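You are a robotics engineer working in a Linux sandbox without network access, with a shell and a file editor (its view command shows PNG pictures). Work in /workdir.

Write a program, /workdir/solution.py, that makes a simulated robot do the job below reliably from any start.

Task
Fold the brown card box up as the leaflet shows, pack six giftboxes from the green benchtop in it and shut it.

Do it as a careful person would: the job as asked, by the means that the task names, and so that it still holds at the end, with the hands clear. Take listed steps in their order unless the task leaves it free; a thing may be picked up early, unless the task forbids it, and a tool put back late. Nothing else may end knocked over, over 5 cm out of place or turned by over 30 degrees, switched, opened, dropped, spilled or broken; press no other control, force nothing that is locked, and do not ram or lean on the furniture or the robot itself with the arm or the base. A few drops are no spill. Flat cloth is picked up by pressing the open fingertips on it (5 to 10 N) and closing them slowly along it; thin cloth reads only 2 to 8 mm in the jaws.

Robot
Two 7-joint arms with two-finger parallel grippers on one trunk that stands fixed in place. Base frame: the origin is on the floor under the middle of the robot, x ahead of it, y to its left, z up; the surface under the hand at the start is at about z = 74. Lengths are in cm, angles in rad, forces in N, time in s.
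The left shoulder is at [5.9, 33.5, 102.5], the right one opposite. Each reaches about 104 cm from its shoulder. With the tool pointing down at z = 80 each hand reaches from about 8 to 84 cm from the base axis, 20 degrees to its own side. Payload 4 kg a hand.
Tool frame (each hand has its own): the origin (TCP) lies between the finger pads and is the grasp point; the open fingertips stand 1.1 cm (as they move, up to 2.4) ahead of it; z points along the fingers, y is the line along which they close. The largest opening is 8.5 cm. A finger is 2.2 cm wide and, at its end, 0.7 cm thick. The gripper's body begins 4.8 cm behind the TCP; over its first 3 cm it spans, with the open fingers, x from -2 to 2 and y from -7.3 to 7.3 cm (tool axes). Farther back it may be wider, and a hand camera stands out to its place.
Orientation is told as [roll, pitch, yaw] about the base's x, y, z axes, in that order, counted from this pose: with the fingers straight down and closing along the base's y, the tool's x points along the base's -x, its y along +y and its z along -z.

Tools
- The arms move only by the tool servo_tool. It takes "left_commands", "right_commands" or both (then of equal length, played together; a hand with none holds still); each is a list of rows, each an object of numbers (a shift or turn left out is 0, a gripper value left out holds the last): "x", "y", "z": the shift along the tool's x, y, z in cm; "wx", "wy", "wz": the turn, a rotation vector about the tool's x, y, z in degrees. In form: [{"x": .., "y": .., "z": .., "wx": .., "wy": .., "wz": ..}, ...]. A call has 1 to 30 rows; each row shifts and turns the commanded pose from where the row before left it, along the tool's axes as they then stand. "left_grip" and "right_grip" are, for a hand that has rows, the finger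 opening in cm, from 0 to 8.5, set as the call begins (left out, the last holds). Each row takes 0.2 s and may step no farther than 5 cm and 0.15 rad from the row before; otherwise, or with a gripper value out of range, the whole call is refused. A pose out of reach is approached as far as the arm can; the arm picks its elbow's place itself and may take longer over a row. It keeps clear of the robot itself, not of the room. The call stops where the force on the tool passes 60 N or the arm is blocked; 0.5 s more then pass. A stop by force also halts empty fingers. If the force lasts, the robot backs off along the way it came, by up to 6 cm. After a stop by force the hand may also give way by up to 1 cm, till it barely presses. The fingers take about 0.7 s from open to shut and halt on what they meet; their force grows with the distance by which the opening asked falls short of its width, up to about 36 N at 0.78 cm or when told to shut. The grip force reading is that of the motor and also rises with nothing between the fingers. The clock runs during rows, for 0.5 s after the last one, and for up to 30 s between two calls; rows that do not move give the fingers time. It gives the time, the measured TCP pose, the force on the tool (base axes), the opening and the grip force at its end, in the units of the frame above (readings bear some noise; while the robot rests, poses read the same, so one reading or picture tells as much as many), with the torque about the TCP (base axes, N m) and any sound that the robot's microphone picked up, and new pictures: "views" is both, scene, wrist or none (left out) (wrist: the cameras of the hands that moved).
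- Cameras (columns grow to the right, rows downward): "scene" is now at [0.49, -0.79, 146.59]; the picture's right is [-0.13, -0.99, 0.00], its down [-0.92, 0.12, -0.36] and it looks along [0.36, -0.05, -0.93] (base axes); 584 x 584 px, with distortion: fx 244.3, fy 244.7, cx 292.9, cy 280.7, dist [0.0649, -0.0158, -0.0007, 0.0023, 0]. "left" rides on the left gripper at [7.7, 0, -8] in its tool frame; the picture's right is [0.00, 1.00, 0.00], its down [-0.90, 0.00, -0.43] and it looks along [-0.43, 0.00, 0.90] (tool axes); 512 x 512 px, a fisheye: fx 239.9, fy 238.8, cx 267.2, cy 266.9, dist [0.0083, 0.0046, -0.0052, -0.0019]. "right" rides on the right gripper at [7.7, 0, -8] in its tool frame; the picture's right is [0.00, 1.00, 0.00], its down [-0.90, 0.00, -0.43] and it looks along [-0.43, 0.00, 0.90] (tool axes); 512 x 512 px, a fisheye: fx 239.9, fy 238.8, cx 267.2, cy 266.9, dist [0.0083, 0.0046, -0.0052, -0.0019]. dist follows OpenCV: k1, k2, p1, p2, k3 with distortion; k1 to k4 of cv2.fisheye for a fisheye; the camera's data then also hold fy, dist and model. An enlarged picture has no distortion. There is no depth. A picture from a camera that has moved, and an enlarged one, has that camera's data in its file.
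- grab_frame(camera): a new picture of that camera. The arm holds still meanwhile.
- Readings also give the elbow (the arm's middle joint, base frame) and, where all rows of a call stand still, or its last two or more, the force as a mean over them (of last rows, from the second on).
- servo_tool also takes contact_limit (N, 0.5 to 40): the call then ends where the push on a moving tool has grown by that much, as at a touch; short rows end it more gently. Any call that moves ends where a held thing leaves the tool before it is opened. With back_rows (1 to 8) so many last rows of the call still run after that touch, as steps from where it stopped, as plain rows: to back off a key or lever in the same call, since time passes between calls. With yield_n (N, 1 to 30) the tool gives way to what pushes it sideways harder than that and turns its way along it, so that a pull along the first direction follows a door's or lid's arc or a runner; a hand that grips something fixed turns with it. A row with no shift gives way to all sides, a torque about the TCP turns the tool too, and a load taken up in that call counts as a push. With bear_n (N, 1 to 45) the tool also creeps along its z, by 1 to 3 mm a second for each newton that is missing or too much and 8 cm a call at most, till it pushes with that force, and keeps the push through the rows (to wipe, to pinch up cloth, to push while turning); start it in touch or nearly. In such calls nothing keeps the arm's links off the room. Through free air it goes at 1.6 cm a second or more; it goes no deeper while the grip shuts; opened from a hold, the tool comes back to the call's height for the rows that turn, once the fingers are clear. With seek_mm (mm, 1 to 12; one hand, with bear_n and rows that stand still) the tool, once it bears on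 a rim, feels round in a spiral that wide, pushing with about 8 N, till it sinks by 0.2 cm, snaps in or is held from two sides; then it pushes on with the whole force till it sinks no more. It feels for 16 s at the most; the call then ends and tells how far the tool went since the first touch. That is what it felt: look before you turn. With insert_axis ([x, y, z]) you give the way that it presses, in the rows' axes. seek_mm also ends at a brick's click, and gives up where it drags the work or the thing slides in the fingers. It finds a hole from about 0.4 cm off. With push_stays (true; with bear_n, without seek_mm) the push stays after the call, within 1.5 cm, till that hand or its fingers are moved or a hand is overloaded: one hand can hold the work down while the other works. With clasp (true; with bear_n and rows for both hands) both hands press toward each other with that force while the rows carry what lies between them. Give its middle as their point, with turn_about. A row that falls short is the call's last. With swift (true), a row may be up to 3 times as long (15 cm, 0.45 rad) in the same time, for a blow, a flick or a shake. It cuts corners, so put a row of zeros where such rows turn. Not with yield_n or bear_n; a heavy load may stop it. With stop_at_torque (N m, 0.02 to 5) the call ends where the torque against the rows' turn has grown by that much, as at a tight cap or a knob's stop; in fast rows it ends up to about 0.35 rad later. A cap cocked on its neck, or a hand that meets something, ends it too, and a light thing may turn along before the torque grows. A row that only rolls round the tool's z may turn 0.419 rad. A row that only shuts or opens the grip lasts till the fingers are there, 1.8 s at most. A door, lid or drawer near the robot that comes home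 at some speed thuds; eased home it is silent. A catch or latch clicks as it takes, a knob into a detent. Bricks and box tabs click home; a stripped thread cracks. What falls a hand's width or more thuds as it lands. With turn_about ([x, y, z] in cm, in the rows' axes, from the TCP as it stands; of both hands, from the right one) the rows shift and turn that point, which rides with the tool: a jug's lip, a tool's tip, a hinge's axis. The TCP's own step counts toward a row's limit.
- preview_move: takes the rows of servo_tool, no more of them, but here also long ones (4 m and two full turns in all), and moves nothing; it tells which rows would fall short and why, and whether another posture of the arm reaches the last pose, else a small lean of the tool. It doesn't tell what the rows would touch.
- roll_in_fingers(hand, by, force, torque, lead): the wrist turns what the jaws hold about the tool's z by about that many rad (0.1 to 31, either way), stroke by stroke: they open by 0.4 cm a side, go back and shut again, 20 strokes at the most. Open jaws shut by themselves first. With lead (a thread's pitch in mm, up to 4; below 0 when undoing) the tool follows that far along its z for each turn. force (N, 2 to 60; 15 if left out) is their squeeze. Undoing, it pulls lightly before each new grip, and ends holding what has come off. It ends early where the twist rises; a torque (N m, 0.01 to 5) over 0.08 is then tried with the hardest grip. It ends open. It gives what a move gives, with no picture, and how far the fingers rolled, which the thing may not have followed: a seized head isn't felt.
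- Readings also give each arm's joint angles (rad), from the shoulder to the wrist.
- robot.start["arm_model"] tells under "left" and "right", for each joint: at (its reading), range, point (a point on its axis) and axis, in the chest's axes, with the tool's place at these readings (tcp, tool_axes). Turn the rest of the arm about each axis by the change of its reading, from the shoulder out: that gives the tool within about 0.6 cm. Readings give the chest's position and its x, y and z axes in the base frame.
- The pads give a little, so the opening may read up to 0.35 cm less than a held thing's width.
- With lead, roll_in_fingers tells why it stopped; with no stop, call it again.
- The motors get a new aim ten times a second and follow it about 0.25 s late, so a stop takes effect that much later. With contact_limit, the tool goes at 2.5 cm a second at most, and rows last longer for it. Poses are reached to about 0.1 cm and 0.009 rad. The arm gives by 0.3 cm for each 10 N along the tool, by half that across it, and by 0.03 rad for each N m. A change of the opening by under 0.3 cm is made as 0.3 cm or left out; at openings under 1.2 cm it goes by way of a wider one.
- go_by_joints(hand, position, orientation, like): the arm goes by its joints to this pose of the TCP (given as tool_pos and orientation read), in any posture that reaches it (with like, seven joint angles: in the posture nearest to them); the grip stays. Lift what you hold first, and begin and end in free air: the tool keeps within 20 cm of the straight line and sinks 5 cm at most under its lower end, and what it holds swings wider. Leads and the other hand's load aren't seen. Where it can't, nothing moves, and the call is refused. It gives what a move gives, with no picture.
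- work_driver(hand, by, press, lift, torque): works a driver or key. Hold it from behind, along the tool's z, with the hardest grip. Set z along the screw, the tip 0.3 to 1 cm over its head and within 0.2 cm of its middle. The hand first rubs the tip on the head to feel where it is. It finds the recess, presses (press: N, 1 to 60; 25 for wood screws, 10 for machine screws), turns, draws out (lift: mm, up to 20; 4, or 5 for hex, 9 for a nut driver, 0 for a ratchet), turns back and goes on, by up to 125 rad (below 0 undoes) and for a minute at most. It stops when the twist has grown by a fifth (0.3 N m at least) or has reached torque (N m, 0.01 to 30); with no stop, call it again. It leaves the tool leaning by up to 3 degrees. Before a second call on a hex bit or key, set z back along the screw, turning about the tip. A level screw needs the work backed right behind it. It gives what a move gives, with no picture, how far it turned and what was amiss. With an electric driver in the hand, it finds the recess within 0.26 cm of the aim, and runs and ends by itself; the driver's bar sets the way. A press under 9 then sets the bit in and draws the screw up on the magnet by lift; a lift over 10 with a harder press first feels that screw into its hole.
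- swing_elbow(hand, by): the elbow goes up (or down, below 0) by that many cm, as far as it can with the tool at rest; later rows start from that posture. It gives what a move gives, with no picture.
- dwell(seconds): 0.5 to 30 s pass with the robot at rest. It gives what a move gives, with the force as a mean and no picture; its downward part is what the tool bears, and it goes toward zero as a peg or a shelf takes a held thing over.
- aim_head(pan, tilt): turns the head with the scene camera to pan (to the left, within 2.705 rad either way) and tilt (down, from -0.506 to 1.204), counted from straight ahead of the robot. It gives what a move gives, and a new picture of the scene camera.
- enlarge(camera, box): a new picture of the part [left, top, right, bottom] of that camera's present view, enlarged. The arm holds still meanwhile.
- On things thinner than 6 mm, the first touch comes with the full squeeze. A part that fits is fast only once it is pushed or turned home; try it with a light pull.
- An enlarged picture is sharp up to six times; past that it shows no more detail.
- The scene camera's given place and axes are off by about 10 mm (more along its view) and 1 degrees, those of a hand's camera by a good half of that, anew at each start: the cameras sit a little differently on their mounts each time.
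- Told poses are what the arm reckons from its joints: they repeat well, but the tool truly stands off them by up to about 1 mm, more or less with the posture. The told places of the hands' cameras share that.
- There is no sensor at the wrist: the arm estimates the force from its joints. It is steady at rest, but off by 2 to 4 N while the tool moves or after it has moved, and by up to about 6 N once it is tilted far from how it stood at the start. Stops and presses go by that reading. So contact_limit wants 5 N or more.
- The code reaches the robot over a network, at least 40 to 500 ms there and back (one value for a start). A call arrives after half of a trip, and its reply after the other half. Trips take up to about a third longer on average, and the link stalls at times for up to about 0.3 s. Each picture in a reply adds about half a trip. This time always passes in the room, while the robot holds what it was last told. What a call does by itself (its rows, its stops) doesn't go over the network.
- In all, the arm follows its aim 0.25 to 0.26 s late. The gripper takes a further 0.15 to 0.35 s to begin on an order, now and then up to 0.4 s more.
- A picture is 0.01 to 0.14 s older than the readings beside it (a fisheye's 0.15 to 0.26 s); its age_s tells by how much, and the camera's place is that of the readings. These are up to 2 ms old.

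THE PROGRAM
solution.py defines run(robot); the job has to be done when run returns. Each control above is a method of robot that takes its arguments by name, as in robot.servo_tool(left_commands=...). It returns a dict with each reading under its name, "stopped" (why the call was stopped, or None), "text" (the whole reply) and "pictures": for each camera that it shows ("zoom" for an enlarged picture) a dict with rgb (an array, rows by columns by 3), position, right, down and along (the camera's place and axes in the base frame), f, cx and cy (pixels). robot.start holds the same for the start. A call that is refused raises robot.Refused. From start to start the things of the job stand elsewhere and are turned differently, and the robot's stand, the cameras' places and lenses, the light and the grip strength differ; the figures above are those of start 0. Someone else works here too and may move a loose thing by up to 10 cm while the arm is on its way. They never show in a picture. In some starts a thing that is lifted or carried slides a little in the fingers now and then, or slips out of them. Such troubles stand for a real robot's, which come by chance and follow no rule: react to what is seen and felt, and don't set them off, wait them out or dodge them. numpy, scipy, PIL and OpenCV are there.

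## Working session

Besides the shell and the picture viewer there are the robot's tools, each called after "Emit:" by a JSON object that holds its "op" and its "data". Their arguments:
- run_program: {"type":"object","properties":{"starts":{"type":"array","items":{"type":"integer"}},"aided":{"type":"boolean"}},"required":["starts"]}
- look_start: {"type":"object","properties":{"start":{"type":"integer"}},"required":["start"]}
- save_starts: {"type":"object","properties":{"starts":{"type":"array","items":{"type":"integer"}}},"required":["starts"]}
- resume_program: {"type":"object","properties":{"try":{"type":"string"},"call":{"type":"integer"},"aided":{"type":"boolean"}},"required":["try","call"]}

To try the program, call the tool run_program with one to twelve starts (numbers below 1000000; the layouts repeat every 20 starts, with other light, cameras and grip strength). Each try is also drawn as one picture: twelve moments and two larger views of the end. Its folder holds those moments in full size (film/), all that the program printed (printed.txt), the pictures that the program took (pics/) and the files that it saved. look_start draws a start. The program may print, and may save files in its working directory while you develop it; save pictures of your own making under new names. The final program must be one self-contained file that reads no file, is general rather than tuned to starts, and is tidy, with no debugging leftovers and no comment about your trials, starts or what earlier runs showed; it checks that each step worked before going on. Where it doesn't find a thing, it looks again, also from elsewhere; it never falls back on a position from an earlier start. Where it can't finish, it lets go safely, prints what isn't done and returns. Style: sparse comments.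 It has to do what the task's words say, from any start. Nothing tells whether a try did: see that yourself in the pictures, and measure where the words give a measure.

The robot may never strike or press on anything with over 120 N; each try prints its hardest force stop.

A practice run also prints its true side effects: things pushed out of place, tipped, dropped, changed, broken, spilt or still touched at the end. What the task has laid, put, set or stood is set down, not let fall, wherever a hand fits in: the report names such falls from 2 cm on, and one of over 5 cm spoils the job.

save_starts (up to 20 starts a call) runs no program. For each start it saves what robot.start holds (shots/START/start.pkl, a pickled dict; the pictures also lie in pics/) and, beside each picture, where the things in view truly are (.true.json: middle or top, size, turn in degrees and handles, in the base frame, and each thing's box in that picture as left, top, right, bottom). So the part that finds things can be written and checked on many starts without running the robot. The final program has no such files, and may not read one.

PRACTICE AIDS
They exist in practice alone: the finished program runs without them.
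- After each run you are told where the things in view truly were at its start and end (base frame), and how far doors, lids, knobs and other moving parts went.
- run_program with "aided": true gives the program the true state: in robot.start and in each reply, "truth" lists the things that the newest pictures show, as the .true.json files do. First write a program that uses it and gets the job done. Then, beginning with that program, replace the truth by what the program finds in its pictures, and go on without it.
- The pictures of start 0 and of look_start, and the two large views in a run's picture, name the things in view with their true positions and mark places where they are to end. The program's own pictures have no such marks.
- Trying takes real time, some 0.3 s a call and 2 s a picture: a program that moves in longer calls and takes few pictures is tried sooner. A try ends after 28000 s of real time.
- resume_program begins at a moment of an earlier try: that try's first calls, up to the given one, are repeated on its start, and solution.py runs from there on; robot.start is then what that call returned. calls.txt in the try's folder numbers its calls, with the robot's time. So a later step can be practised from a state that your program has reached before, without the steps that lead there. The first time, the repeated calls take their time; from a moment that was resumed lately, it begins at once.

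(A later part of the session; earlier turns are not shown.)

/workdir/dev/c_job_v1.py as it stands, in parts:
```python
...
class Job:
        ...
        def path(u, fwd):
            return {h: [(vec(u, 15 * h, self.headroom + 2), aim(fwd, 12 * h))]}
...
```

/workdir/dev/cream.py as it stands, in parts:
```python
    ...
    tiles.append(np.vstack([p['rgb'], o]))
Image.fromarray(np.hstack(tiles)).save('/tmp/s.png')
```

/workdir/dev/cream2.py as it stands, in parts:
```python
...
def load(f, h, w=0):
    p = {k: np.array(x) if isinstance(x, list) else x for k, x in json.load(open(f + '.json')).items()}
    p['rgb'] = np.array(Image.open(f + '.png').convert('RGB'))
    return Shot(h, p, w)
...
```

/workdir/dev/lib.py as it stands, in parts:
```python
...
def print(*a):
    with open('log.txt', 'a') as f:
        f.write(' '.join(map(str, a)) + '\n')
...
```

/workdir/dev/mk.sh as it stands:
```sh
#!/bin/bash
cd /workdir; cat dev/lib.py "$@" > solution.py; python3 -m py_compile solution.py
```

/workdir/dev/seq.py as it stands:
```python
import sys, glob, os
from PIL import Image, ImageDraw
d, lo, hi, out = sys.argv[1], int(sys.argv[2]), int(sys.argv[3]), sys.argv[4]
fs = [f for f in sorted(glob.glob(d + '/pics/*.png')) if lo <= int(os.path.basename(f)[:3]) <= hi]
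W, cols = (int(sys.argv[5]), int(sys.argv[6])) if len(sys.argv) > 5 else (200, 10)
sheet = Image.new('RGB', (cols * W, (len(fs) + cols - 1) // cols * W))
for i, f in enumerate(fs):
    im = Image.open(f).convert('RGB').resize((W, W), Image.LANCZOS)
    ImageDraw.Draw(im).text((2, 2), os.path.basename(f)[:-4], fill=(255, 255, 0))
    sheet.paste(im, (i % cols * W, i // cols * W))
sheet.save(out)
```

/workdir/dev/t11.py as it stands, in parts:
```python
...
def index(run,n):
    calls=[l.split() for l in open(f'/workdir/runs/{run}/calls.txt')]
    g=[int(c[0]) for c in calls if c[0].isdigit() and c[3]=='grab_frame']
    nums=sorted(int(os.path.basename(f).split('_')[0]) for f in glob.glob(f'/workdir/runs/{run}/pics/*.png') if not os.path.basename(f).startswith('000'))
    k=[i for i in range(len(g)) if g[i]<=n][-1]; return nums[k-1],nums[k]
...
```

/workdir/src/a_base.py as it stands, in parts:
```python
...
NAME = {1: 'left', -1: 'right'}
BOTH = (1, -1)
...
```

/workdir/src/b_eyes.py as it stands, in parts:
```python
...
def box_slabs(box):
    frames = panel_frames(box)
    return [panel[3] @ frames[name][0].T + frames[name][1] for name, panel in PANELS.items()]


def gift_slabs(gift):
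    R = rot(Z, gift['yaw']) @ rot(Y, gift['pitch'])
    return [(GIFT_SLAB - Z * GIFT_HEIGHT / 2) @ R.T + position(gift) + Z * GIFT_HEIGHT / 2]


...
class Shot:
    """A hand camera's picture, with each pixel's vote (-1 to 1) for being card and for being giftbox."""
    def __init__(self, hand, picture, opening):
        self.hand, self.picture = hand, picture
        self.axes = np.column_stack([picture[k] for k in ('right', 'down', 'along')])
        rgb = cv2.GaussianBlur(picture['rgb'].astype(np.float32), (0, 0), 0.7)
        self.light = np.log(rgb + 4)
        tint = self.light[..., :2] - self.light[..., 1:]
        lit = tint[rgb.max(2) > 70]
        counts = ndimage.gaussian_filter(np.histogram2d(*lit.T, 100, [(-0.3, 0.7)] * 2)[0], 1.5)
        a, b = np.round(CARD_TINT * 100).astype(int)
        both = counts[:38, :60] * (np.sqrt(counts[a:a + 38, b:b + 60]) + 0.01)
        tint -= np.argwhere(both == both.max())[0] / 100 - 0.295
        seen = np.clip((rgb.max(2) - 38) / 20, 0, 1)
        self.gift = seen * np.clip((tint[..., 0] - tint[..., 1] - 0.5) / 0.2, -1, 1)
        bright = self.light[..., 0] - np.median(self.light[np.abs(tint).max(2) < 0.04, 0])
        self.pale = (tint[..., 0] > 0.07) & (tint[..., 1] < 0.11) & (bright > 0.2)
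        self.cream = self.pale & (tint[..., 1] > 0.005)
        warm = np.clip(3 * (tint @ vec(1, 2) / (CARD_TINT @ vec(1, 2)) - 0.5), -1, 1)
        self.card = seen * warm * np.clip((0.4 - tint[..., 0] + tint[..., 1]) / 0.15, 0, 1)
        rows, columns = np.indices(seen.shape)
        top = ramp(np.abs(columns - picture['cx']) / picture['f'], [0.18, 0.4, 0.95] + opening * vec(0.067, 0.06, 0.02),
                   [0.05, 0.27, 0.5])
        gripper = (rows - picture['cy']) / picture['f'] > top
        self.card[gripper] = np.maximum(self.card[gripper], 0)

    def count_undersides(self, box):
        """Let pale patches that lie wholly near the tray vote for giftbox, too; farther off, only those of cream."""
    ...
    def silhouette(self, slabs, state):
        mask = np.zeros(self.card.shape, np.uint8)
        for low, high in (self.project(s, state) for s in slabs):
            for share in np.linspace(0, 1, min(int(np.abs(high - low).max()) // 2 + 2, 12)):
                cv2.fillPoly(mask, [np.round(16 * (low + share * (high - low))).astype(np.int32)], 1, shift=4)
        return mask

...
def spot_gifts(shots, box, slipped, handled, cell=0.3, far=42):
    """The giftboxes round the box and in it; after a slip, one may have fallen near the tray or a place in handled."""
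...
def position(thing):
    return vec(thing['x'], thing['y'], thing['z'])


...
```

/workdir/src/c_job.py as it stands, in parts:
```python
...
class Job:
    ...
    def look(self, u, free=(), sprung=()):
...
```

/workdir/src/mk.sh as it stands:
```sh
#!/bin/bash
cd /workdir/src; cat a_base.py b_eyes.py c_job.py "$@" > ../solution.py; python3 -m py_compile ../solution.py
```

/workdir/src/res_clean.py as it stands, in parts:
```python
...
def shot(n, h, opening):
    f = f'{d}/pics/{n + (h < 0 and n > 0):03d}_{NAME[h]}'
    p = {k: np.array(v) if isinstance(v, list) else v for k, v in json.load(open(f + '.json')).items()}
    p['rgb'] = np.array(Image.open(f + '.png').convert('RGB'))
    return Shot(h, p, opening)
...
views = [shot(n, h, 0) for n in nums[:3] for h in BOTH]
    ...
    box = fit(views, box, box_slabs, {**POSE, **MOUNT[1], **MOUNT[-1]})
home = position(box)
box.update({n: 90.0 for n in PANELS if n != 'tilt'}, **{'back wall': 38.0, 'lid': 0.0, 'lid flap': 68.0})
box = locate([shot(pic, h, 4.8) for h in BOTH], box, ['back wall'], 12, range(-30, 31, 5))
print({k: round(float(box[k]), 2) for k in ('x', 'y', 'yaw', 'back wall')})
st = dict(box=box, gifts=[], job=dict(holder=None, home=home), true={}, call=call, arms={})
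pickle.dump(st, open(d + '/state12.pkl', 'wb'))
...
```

```bash
cd /workdir && python3 - <<'EOF'
p='src/res_clean.py'; s=open(p).read()
s=s.replace("home = position(box)\n","home = position(box)\nbench = cv2.convexHull(np.vstack([s.reshape(-1, 3) for s in box_slabs(box) + [gift_slabs(g)[0] for g in spot_gifts(views[-2:], box, False, [])]])[:, :2].astype(np.float32))\n")
s=s.replace("job=dict(holder=None, home=home)","job=dict(holder=None, home=home, bench=bench)")
open(p,'w').write(s)
EOF
cat > dev/cream3.py <<'EOF'
import sys, glob, os, json, pickle
import numpy as np
from PIL import Image
from multiprocessing import Pool
ns = {}
exec(''.join(open(f'/workdir/src/{f}').read() for f in ('a_base.py', 'b_eyes.py', 'c_job.py')), ns); globals().update(ns)
def one(job):
    d, call, n = job; v = pickle.load(open(f'{d}/v{call:03d}.pkl', 'rb')); box = v['box']; best = 0
    for h in BOTH:
        f = f'{d}/pics/{n + (h < 0):03d}_{NAME[h]}'
        if not os.path.exists(f + '.json'): continue
        p = {k: np.array(x) if isinstance(x, list) else x for k, x in json.load(open(f + '.json')).items()}
        p['rgb'] = np.array(Image.open(f + '.png').convert('RGB'))
        a, b = Shot(h, p, v['width'][h]), Shot(h, p, v['width'][h]); a.cream[:] = False
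        a.count_undersides(box); b.count_undersides(box)
        gs = [gift_slabs(dict(x=t['centre'][0], y=t['centre'][1], z=t['centre'][2] - 0.8, yaw=t['yaw'], pitch=0))[0] for t in v['gifts']]
        lab, k = ndimage.label((b.gift > 0) & (a.gift <= 0) & (cv2.dilate(a.silhouette(gs, box), np.ones((9, 9))) == 0))
        best = max(best, np.bincount(lab.ravel())[1:].max() if k else 0)
    return int(best), d[-12:], n
jobs = []
for d in sorted(sum((glob.glob(f'/workdir/runs/{r}_start*') for r in sys.argv[1:]), [])):
    if not os.path.exists(d + '/state12.pkl') or not os.path.exists(d + '/state1.pkl'): continue
    nums = sorted(int(os.path.basename(f).split('_')[0]) for f in glob.glob(d + '/pics/*_left.png'))[1:]
    grabs = [int(l.split()[0]) for l in open(d + '/calls.txt') if 'grab_frame' in l]
    first = pickle.load(open(d + '/state12.pkl', 'rb'))['call']
    jobs += [(d, grabs[2 * k + 1], n) for k, n in enumerate(nums) if 2 * k + 1 < len(grabs) and grabs[2 * k + 1] >= first and os.path.exists(f'{d}/v{grabs[2 * k + 1]:03d}.pkl')][:14]
with Pool(2) as pool: res = pool.map(one, jobs)
print(len(res), sorted(res, reverse=True)[:14])
EOF
time python3 dev/cream3.py 06? 07? 081; python3 src/res_clean.py 082_start312 400 50.4 2.7 -15 && src/mk.sh dbg.py x_res.py
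```

```text
406 [(807, '/081_start18', 333), (197, '/081_start18', 321), (195, '/081_start18', 343), (182, '/081_start18', 339), (175, '/081_start18', 394), (174, '073_start108', 328), (92, '073_start112', 298), (90, '073_start112', 323), (67, '073_start112', 312), (63, '073_start112', 294), (55, '073_start112', 316), (47, '073_start114', 291), (47, '073_start114', 284), (42, '073_start112', 330)]
real	1m10.058s
user	2m7.031s
sys	0m8.779s
Traceback (most recent call last):
  File "/workdir/src/res_clean.py", line 19, in <module>
    views = [shot(n, h, 0) for n in nums[:3] for h in BOTH]
             ~~~~^^^^^^^^^
  File "/workdir/src/res_clean.py", line 11, in shot
    p = {k: np.array(v) if isinstance(v, list) else v for k, v in json.load(open(f + '.json')).items()}
                                                                            ~~~~^^^^^^^^^^^^^
FileNotFoundError: [Errno 2] No such file or directory: '/workdir/runs/082_start312/pics/003_right.json'
```

```bash
cd /workdir && ls runs/082_start312/pics/*.png | head -14 | xargs -n1 basename | tr '\n' ' '; sed -i "s|    f = f'{d}/pics/{n + (h < 0 and n > 0):03d}_{NAME\[h\]}'|    f = min(g for g in glob.glob(f'{d}/pics/*_{NAME[h]}.json') if int(os.path.basename(g)[:3]) >= n)[:-5]|" src/res_clean.py && python3 src/res_clean.py 082_start312 400 50.4 2.7 -15 && src/mk.sh dbg.py x_res.py
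cat > dev/cream4.py <<'EOF'
import sys, glob, os, json, pickle
import numpy as np
from PIL import Image
ns = {}
exec(''.join(open(f'/workdir/src/{f}').read() for f in ('a_base.py', 'b_eyes.py', 'c_job.py')), ns); globals().update(ns)
tiles = []
for arg in sys.argv[1:]:
    d, n = arg.split(':'); d = 'runs/' + d; n = int(n)
    nums = sorted(int(os.path.basename(f).split('_')[0]) for f in glob.glob(d + '/pics/*_left.png'))[1:]
    grabs = [int(l.split()[0]) for l in open(d + '/calls.txt') if 'grab_frame' in l]
    v = pickle.load(open(f'{d}/v{grabs[2 * nums.index(n) + 1]:03d}.pkl', 'rb')); box = v['box']; row = []; shots = []
    for h in BOTH:
        f = f'{d}/pics/{n + (h < 0):03d}_{NAME[h]}'
        p = {k: np.array(x) if isinstance(x, list) else x for k, x in json.load(open(f + '.json')).items()}
        p['rgb'] = np.array(Image.open(f + '.png').convert('RGB'))
        a, b = Shot(h, p, v['width'][h]), Shot(h, p, v['width'][h]); a.cream[:] = False
        a.count_undersides(box); b.count_undersides(box); shots.append(b)
        o = p['rgb'].copy(); o[(b.gift > 0) & (a.gift <= 0)] = (0, 0, 255); row.append(o)
    print(arg, [(round(min(np.hypot(t['centre'][0] - g['x'], t['centre'][1] - g['y']) for t in v['gifts']), 1), g['pitch']) for g in spot_gifts(shots, box, True, [])])
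    tiles.append(np.vstack(row))
Image.fromarray(np.hstack(tiles)).save('/tmp/s.png')
EOF
python3 dev/cream4.py 081_start18:333 081_start18:321 073_start108:328 073_start112:298
```

```text
000_left.png 000_right.png 000_scene.png 002_left.png 004_right.png 006_left.png 007_right.png 010_left.png 011_right.png 029_left.png 030_right.png 039_left.png 040_right.png 056_left.png {'x': 45.88, 'y': 4.02, 'yaw': -12.26, 'back wall': 36.5}
resume at call 352
081_start18:333 [(np.float64(0.1), 0), (np.float64(0.3), 0), (np.float64(0.6), 0), (np.float64(3.1), 0), (np.float64(0.7), 0)]
081_start18:321 [(np.float64(0.1), 0), (np.float64(0.3), 0), (np.float64(0.2), 0), (np.float64(0.1), 0)]
073_start108:328 [(np.float64(0.2), 0), (np.float64(0.1), 0), (np.float64(0.3), 0), (np.float64(0.2), 0)]
073_start112:298 [(np.float64(0.3), 0), (np.float64(0.1), 0), (np.float64(0.1), 0), (np.float64(0.2), 0), (np.float64(0.4), 0), (np.float64(0.2), 0)]
```

View /tmp/s.png

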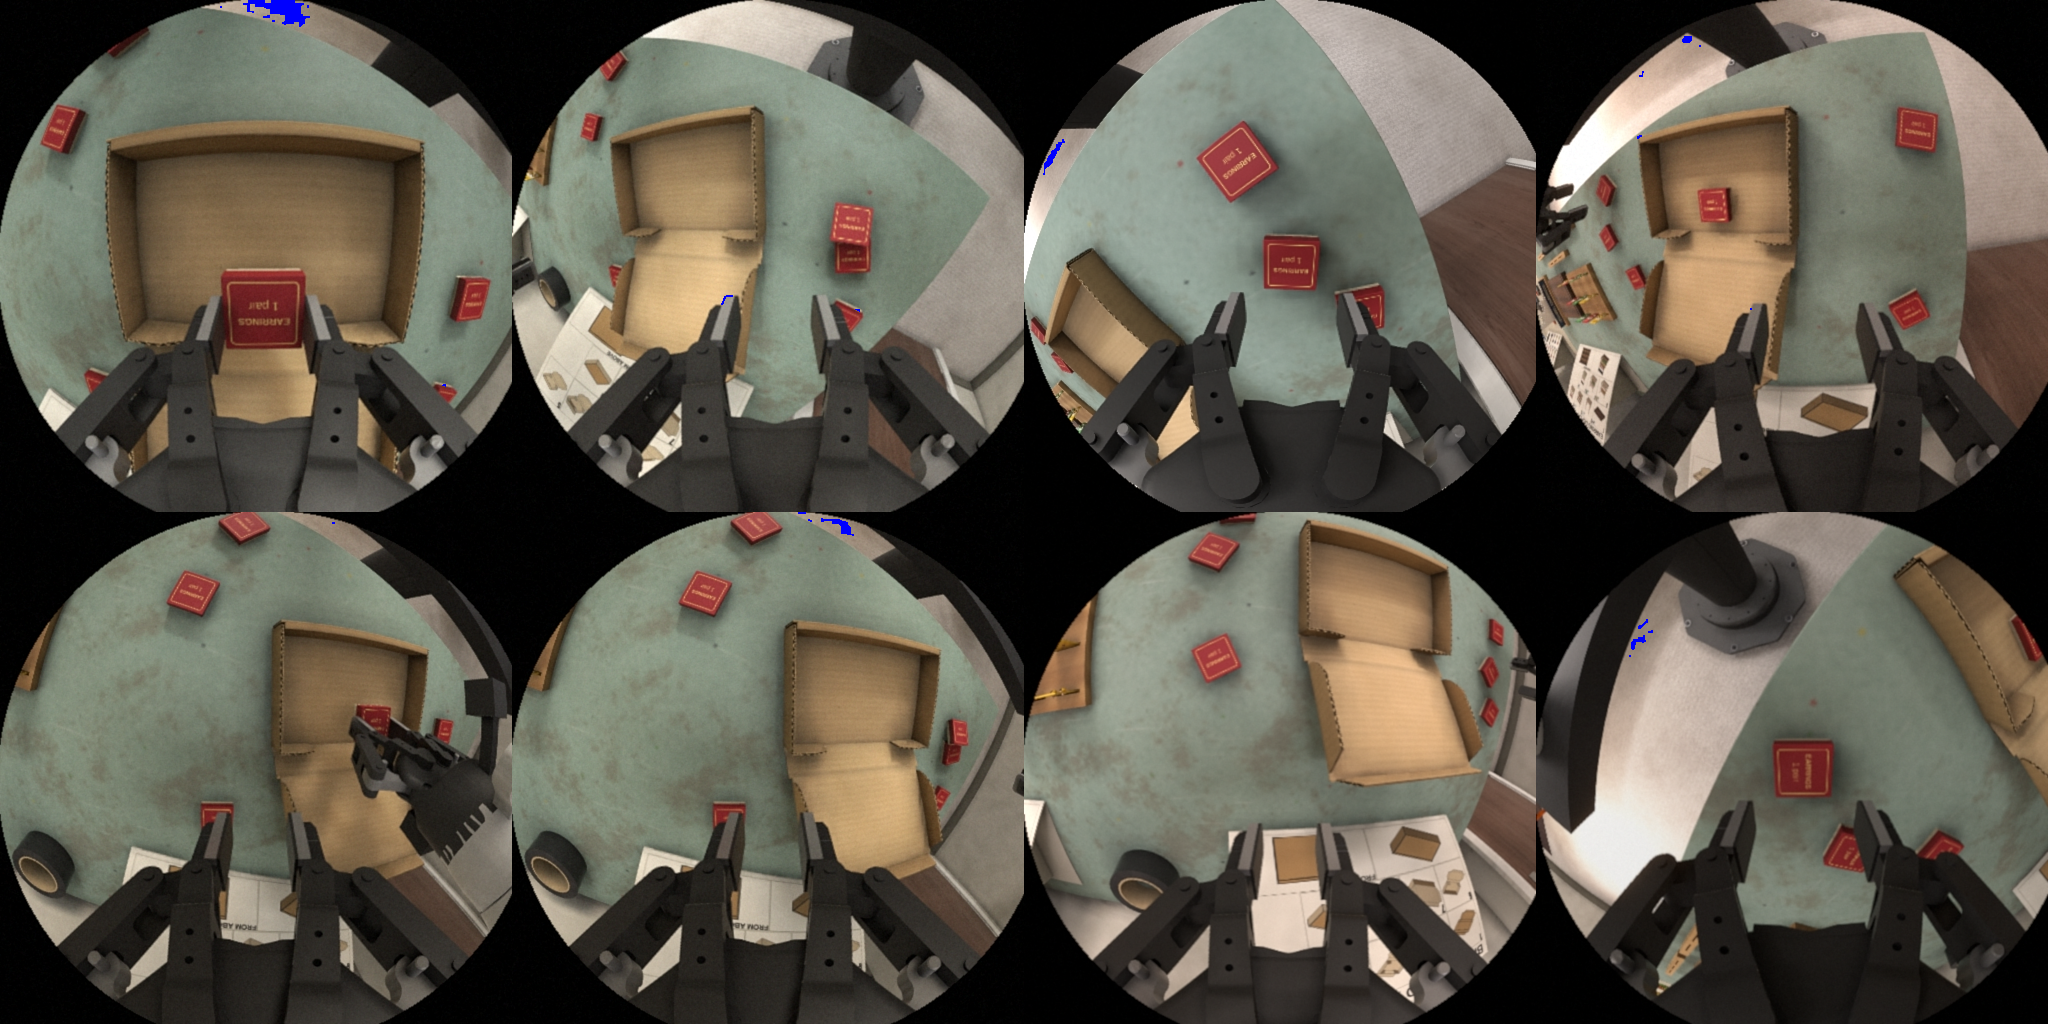

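```bash
cd /workdir && sed -i 's/(tint\[..., 1\] > 0.005)/(tint[..., 1] > 0.015)/' src/b_eyes.py && src/mk.sh dbg.py x_res.py && grep -c '0.015)' solution.py
```

```text
1
```

Emit:
{"op": "resume_program", "data": {"try": "runs/082_start312", "call": 352, "aided": true}}

```text
start 312: the program ran to its end; ended at 974 s after 82 calls; force stops 0; side effects: none; picture: runs/084_start312/film.png
truly, at the start (base frame, cm): brown card box middle [50.3, 2.7, 74.1], turned -105.0 degrees; giftbox middle [45.8, 27.0, 74.8], turned -107.0 degrees; brown card box inside top [50.5, 2.7, 74.3], turned -105.0 degrees; giftbox middle [56.3, -20.8, 74.8], turned -85.0 degrees; giftbox middle [54.1, 21.9, 74.8], turned -96.0 degrees; giftbox middle [47.2, -25.0, 74.8], turned -77.0 degrees; giftbox middle [67.4, 23.9, 74.8], turned -66.0 degrees; giftbox middle [38.9, -20.4, 74.8], turned -58.0 degrees; brown card box right back ear middle [55.9, -11.3, 74.1], turned to 0.0 degrees (shut 90.0, open 0.0); brown card box right side middle [47.2, -9.0, 74.1], turned to 0.0 degrees (shut 90.0, open 0.0); green earring card middle [51.9, -43.4, 77.5], turned -90.0 degrees; brown card box left front ear middle [44.6, 16.8, 74.1], turned to 0.0 degrees (shut 90.0, open 0.0); yellow earring card middle [57.7, -43.4, 77.5], turned -90.0 degrees; brown card box right lid wing middle [64.8, -12.8, 74.1], turned to 0.0 degrees (shut 90.0, open 0.0); brown card box right front ear middle [38.2, -6.5, 74.1], turned to 0.0 degrees (shut 90.0, open 0.0); brown card box left side middle [53.5, 14.4, 74.1], turned to 0.0 degrees (shut 90.0, open 0.0)
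truly, at the end (base frame, cm): brown card box inside top [45.7, 4.1, 74.3], turned -103.0 degrees; brown card box right lid wing middle [43.9, -5.3, 76.3], turned to 94.5 degrees (shut 90.0, open 0.0); brown card box right side middle [43.3, -5.7, 76.1], turned to 90.3 degrees (shut 90.0, open 0.0); brown card box left lid wing middle [48.2, 13.4, 76.3], turned to 93.8 degrees (shut 90.0, open 0.0); brown card box left side middle [47.8, 14.1, 76.1], turned to 89.5 degrees (shut 90.0, open 0.0); brown card box lid middle [46.3, 4.0, 77.8], turned to 95.2 degrees (shut 90.0, open 0.0); brown card box back wall middle [52.7, 2.6, 76.1], turned to 87.0 degrees (shut 90.0, open 0.0); brown card box wall top middle [38.9, 5.7, 78.1], turned to 90.7 degrees (shut 90.0, open 0.0); brown card box lid flap middle [39.7, 5.5, 76.0], turned to 84.2 degrees (shut 90.0, open 0.0); brown card box inner wall middle [39.3, 5.6, 76.1], turned to 88.3 degrees (shut 90.0, open 0.0); brown card box front wall middle [38.6, 5.8, 76.1], turned to 89.2 degrees (shut 90.0, open 0.0); green earring card middle [51.9, -43.4, 77.5], turned -90.0 degrees; yellow earring card middle [57.7, -43.4, 77.5], turned -90.0 degrees; yellow earring card middle [63.5, -43.4, 77.5], turned -90.0 degrees; red earring card middle [51.9, -50.0, 77.5], turned -90.0 degrees; green earring card middle [57.7, -50.0, 77.5], turned -90.0 degrees
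truly, parts that move: brown card box right back ear turns from 90 (shut) to 0 (open) degrees: 0 at the start, -22.7 to 152.9 on the way, 89.3 at the end; brown card box right side turns from 90 (shut) to 0 (open) degrees: 0 at the start, 0 to 90.4 on the way, 90.3 at the end; brown card box left front ear turns from 90 (shut) to 0 (open) degrees: 0 at the start, -14.1 to 152.4 on the way, 89.5 at the end; brown card box right lid wing turns from 90 (shut) to 0 (open) degrees: 0 at the start, 0 to 159.1 on the way, 94.5 at the end; brown card box right front ear turns from 90 (shut) to 0 (open) degrees: 0 at the start, -22.8 to 153 on the way, 89.5 at the end; brown card box left side turns from 90 (shut) to 0 (open) degrees: 0 at the start, 0 to 90.7 on the way, 89.5 at the end; brown card box back wall turns from 90 (shut) to 0 (open) degrees: 0 at the start, -0.6 to 90.6 on the way, 87 at the end; brown card box front wall turns from 90 (shut) to 0 (open) degrees: 0 at the start, 0 to 90.7 on the way, 89.2 at the end
```

```bash
cd /workdir && cut -c1-200 runs/084_start312/log.txt; cat src/res.py; n=$(ls runs/084_start312/pics/*.png | head -1); python3 dev/seq.py runs/084_start312 0 999 /tmp/s.png 230 8
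```

```text
-- step 12 at call 352
 [355] gifts seen 5 known 5 true 6
   [358] gift (17 24 35) p0 z0.0 room 0.5 slot (3.1, 5.9)
 [362] glance sh0.97 err(0.3 -0.0)+0.5   
 [369] carry sh0.96 err(0.2 -0.0)+0.5   
   held (-0.4 0.0 -0.1) p0 0.92/0.72 true (-0.2 -0.0 -0.1) t0
 [375] look sh0.99 err(0.1 0.0)+0.8   
!  [375] gift (-12 14 222) p90 z1.3 room 0.5 slot (-2.4, 5.9)
!  [378] drag:1144 stopped in row 17 (left hand): the force on the tool changed by as much as was asked; the commanded pose now lies on the row's line, as far along as the tool got
 [383] look sh0.99 err(0.1 0.0)+0.7   
   [383] gift (-10 15 33) p0 z0.0 room 0.5 slot (-2.4, 5.9)
 [387] glance sh0.99 err(0.0 -0.0)+0.6   
![387] gifts seen 6 known 6 true 6 1.0@(-2 -0 1)
 [394] carry sh0.98 err(-0.1 -0.0)+0.6   
   held (-0.1 -0.0 -0.0) p0 0.94/0.28 true (-0.0 -0.1 -0.1) t0
 [400] look sh0.99 err(0.1 0.0)+0.8   
 [403] look sh0.99 err(0.1 -0.0)+0.7 back wall=37 | S:89/90 EB:88/89 B:?/-1/67 W:94/95 
-- step 13 at call 403
   shut (-1.0 20.0) room 4.8 rank 0 
 [407] glance sh0.98 err(-0.1 -0.0)+0.5   
!  [431] untwist 1 [-0.241, 0.827] > [-1.616, 0.099]
 [434] look sh0.98 err(0.0 -0.0)+0.7 back wall=87 lid=92(95) | S:90/90 EF:90/90 EB:89/89 B:?/95/? W:94/94 
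!DONE 434 calls 207s S:90/90 EF:90/90 EB:89/89 F:89/91/88 B:87/95/84 W:94/94
# usage: res.py RUNDIR STEP [LAST] -> writes x_res.py (state at the start of STEP), prints the call to resume from
import sys, pickle, re
run, step = sys.argv[1], int(sys.argv[2])
last = int(sys.argv[3]) if len(sys.argv) > 3 else 13
st = pickle.load(open(f'/workdir/runs/{run}/state{step}.pkl', 'rb'))
open('/workdir/src/x_res.py', 'w').write(f'\nSTEPS = list(range({step}, {last + 1}))\nRESUME = {pickle.dumps(st)!r}\n')
print('resume at call', st['call'])
```

View /tmp/s.png

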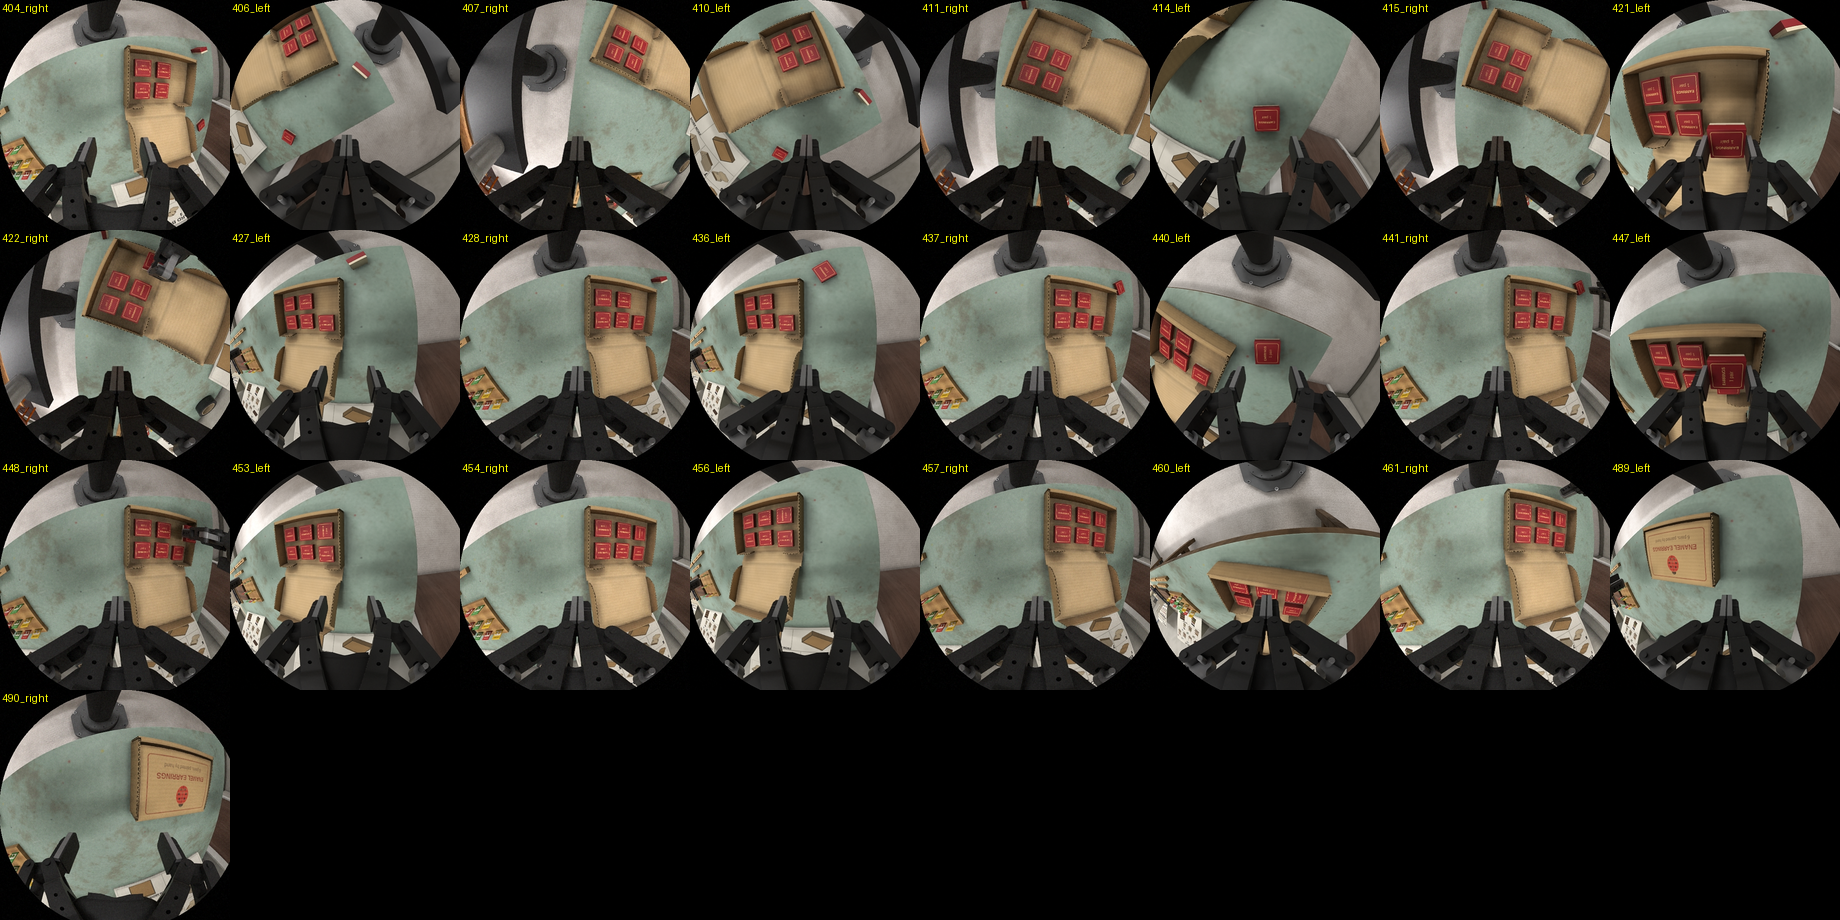

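```bash
cd /workdir && python3 - <<'EOF'
import pickle
st = pickle.load(open('runs/082_start312/state12.pkl', 'rb'))
b = st['box']
for n in ('front wall','wall top','inner wall','back wall','lid','lid flap','left lid wing','right lid wing'): b[n] = 0.0
b.update({'x': 49.8, 'y': 2.9, 'yaw': -15.0, 'left side': 82.0, 'right side': 89.0, 'left back ear': 90.0, 'left front ear': -18.0, 'right front ear': -18.0, 'right back ear': -18.0})
st['call'] = 78
open('src/x_res.py', 'w').write(f'''
STEPS = list(range(3, 14))
RESUME = {pickle.dumps(st)!r}
_fe = Job.fold_ears
def x_fe(j, h, once=[]):
    if not once:
        once.append(1); j.look(6)
    _fe(j, h)
Job.fold_ears = x_fe
''')
EOF
src/mk.sh dbg.py x_res.py
```

```text
(no output)
```

Emit:
{"op": "resume_program", "data": {"try": "runs/082_start312", "call": 78, "aided": true}}

```text
start 312: the program ran to its end; ended at 915 s after 343 calls; force stops 0; side effects: none; picture: runs/085_start312/film.png
truly, at the start (base frame, cm): brown card box middle [50.3, 2.7, 74.1], turned -105.0 degrees; giftbox middle [45.8, 27.0, 74.8], turned -107.0 degrees; brown card box inside top [50.5, 2.7, 74.3], turned -105.0 degrees; giftbox middle [56.3, -20.8, 74.8], turned -85.0 degrees; giftbox middle [54.1, 21.9, 74.8], turned -96.0 degrees; giftbox middle [47.2, -25.0, 74.8], turned -77.0 degrees; giftbox middle [67.4, 23.9, 74.8], turned -66.0 degrees; giftbox middle [38.9, -20.4, 74.8], turned -58.0 degrees; brown card box right back ear middle [55.9, -11.3, 74.1], turned to 0.0 degrees (shut 90.0, open 0.0); brown card box right side middle [47.2, -9.0, 74.1], turned to 0.0 degrees (shut 90.0, open 0.0); green earring card middle [51.9, -43.4, 77.5], turned -90.0 degrees; brown card box left front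 ear middle [44.6, 16.8, 74.1], turned to 0.0 degrees (shut 90.0, open 0.0); yellow earring card middle [57.7, -43.4, 77.5], turned -90.0 degrees; brown card box right lid wing middle [64.8, -12.8, 74.1], turned to 0.0 degrees (shut 90.0, open 0.0); brown card box right front ear middle [38.2, -6.5, 74.1], turned to 0.0 degrees (shut 90.0, open 0.0); brown card box left side middle [53.5, 14.4, 74.1], turned to 0.0 degrees (shut 90.0, open 0.0)
truly, at the end (base frame, cm): brown card box inside top [45.8, 3.4, 74.3], turned -104.0 degrees; brown card box right lid wing middle [43.7, -6.0, 76.4], turned to 95.0 degrees (shut 90.0, open 0.0); brown card box right side middle [43.1, -6.4, 76.1], turned to 90.5 degrees (shut 90.0, open 0.0); brown card box left lid wing middle [48.5, 12.6, 76.4], turned to 93.4 degrees (shut 90.0, open 0.0); brown card box left side middle [48.1, 13.3, 76.1], turned to 89.5 degrees (shut 90.0, open 0.0); brown card box lid middle [46.3, 3.3, 77.9], turned to 94.5 degrees (shut 90.0, open 0.0); brown card box back wall middle [52.7, 1.6, 76.1], turned to 86.9 degrees (shut 90.0, open 0.0); brown card box wall top middle [39.0, 5.1, 78.0], turned to 91.7 degrees (shut 90.0, open 0.0); brown card box lid flap middle [39.8, 4.9, 76.2], turned to 84.8 degrees (shut 90.0, open 0.0); brown card box inner wall middle [39.3, 5.0, 76.1], turned to 87.3 degrees (shut 90.0, open 0.0); brown card box front wall middle [38.7, 5.2, 76.1], turned to 89.2 degrees (shut 90.0, open 0.0); green earring card middle [51.9, -43.4, 77.5], turned -90.0 degrees; yellow earring card middle [57.7, -43.4, 77.5], turned -90.0 degrees; yellow earring card middle [63.5, -43.4, 77.5], turned -90.0 degrees; red earring card middle [51.9, -50.0, 77.5], turned -90.0 degrees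; green earring card middle [57.7, -50.0, 77.5], turned -90.0 degrees
truly, parts that move: brown card box right back ear turns from 90 (shut) to 0 (open) degrees: 0 at the start, -22.7 to 152 on the way, 89.3 at the end; brown card box right side turns from 90 (shut) to 0 (open) degrees: 0 at the start, 0 to 90.8 on the way, 90.5 at the end; brown card box left front ear turns from 90 (shut) to 0 (open) degrees: 0 at the start, -14.1 to 150.2 on the way, 89.5 at the end; brown card box right lid wing turns from 90 (shut) to 0 (open) degrees: 0 at the start, 0 to 159.5 on the way, 95 at the end; brown card box right front ear turns from 90 (shut) to 0 (open) degrees: 0 at the start, -22.8 to 155.5 on the way, 89.5 at the end; brown card box left side turns from 90 (shut) to 0 (open) degrees: 0 at the start, 0 to 90.2 on the way, 89.5 at the end; brown card box back wall turns from 90 (shut) to 0 (open) degrees: 0 at the start, -0.5 to 90.6 on the way, 86.9 at the end; brown card box front wall turns from 90 (shut) to 0 (open) degrees: 0 at the start, 0 to 90.7 on the way, 89.2 at the end
```

```bash
cd /workdir && d=$(ls -d runs/*_start312 | tail -1); echo $d; cut -c1-200 $d/log.txt | head -60; grep '^!' $d/log.txt | tail -8 | cut -c1-200
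```

```text
runs/085_start312
-- step 3 at call 78
 [81] look sh0.98 err(0.1 0.0)+0.1   
 [88] glance sh0.98 err(0.2 0.0)+0.2   
![92] gifts seen 3 known 6 true 6 1.1@(12 26 45)
!  [95] drag:1144 stopped in row 17 (left hand): the force on the tool changed by as much as was asked; the commanded pose now lies on the row's line, as far along as the tool got
!RETREAT ['fold_ears:858', 'fold_ear:848', 'make_room:711'] a giftbox was in the way
 [101] look sh0.98 err(0.1 -0.0)+0.2 left front ear=-18(-14) left back ear=90(88) | S:80/89 EF:-14/-23 EB:88/-23 
 [108] glance sh0.97 err(0.1 0.0)+0.2   
![112] gifts seen 3 known 6 true 6 1.3@(12 26 20)
 [119] look sh0.98 err(0.1 0.0)+0.2 left front ear=86(88) left back ear=92(88) | S:82/89 EF:88/-23 EB:88/-23 
-- step 4 at call 119
 [126] glance sh0.98 err(0.1 -0.0)+0.2   
 [145] look sh0.99 err(0.1 0.0)+0.1 right front ear=88(90) right back ear=88(89) | S:82/82 EF:88/90 EB:88/89 
-- step 5 at call 145
   plan_tilt (np.float64(12.0), {1: (-1, 20, 0), -1: (-1, 30, 0)}) room 6.6 rank 0 
 [149] glance sh0.99 err(0.1 0.0)+0.0   
 [159] look sh0.98 err(0.1 0.1)+0.7 front wall=37 | S:87/89 EF:87/90 EB:88/89 
-- step 6 at call 159
   lock_front (-1.0 -31.0 0.0) room 9.7 rank 0 
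 [167] glance sh0.98 err(0.1 0.0)+0.6   
   [188] lock_front:1002 heard: click, click
 [192] look sh0.99 err(0.0 -0.1)+0.9 front wall=88 | S:89/89 EF:90/90 EB:88/89 
-- step 7 at call 192
   plan_tilt (np.float64(-19.6), {1: (1, 35, 3), -1: (1, 35, 1)}) room 4.1 rank 0 
 [196] glance sh0.98 err(-0.0 0.0)+0.9   
 [206] look sh0.99 err(-0.0 -0.0)+0.8 tilt=43(43) back wall=43 | T:43 S:90/90 EF:90/90 EB:88/88 
-- step 8 at call 206
 [214] glance sh0.99 err(-0.0 -0.0)+0.7   
 [226] look sh0.99 err(-0.0 -0.1)+0.8 left lid wing=95(94) | T:43 S:90/90 EF:90/90 EB:88/88 W:94/0 
-- step 9 at call 226
 [234] glance sh0.99 err(-0.1 -0.1)+0.8   
 [246] look sh0.99 err(-0.1 -0.1)+0.7 right lid wing=98(95) | T:43 S:90/90 EF:90/90 EB:88/88 W:94/95 
-- step 10 at call 246
 [250] glance sh0.98 err(0.0 -0.0)+0.8   
 [258] look sh0.99 err(0.1 -0.1)+0.2 tilt=-1(0) back wall=41 | S:90/90 EB:88/88 W:94/95 
-- step 11 at call 258
   fold_flap (-1.0 10.0) room 4.7 rank 0 
 [263] glance sh0.99 err(0.2 -0.1)-0.1   
 [274] look sh0.99 MOVED(-0.6 -0.2)+1 err(0.0 -0.2)+0.4 back wall=37(38) lid flap=67(67) | S:90/? EB:88/88 B:38/-0/67 W:93/95 
-- step 12 at call 274
   [274] gift (-1 17 3) p0 z0.0 room 0.5 slot (3.1, 0)
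 [278] glance sh0.99 err(-0.0 -0.2)+0.4   
!  [283] carry:1191 stopped in row 1 (left hand): the held thing left the tool; the commanded pose is now the measured one
!RETREAT ['pack:1231', 'pack_one:1181', 'carry:1191'] stopped in row 1 (left hand): the held thing left the tool; 
 [287] look sh0.99 err(0.0 -0.1)+0.5   
   [287] gift (-0 17 3) p0 z0.0 room 0.5 slot (3.1, 0)
 [291] glance sh0.99 err(-0.0 -0.1)+0.5   
 [298] carry sh0.97 err(0.1 -0.0)+0.6   
   held (-0.3 0.0 0.0) p-1 0.93/0.69 true (-0.1 -0.0 0.0) t0
 [304] look sh0.99 err(-0.0 -0.1)+0.6   
   [304] gift (-1 -25 46) p0 z0.0 room 0.5 slot (-2.4, 0)
 [308] glance sh0.97 err(0.0 -0.0)+0.6   
 [315] carry sh0.96 err(0.1 -0.0)+0.5   
   held (-0.2 0.1 -0.1) p0 0.92/0.56 true (-0.4 0.0 0.0) t0
 [321] look sh0.98 err(-0.0 -0.1)+0.5   
   [321] gift (8 -27 25) p0 z0.0 room 0.5 slot (3.1, -5.9)
 [325] glance sh0.98 err(-0.0 -0.1)+0.6   
 [332] carry sh0.97 err(0.1 -0.0)+0.6   
   held (-0.1 0.2 0.0) p0 0.93/0.66 true (-0.3 0.0 -0.0) t0
 [338] look sh0.99 err(-0.0 -0.1)+0.5   
![92] gifts seen 3 known 6 true 6 1.1@(12 26 45)
!  [95] drag:1144 stopped in row 17 (left hand): the force on the tool changed by as much as was asked; the commanded pose now lies on the row's line, as far along as the tool got
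!RETREAT ['fold_ears:858', 'fold_ear:848', 'make_room:711'] a giftbox was in the way
![112] gifts seen 3 known 6 true 6 1.3@(12 26 20)
!  [283] carry:1191 stopped in row 1 (left hand): the held thing left the tool; the commanded pose is now the measured one
!RETREAT ['pack:1231', 'pack_one:1181', 'carry:1191'] stopped in row 1 (left hand): the held thing left the tool; 
![359] gifts seen 6 known 6 true 6 1.6@(3 -4 2)
!DONE 421 calls 864s S:90/90 EF:90/90 EB:89/89 F:89/92/87 B:87/94/85 W:93/95
```

```bash
cd /workdir && src/mk.sh && cp solution.py dev/final_v5.py && grep -nE 'truth|pickle|open\(' solution.py; awk 'length > 125' solution.py | wc -l
```

```text
3
```

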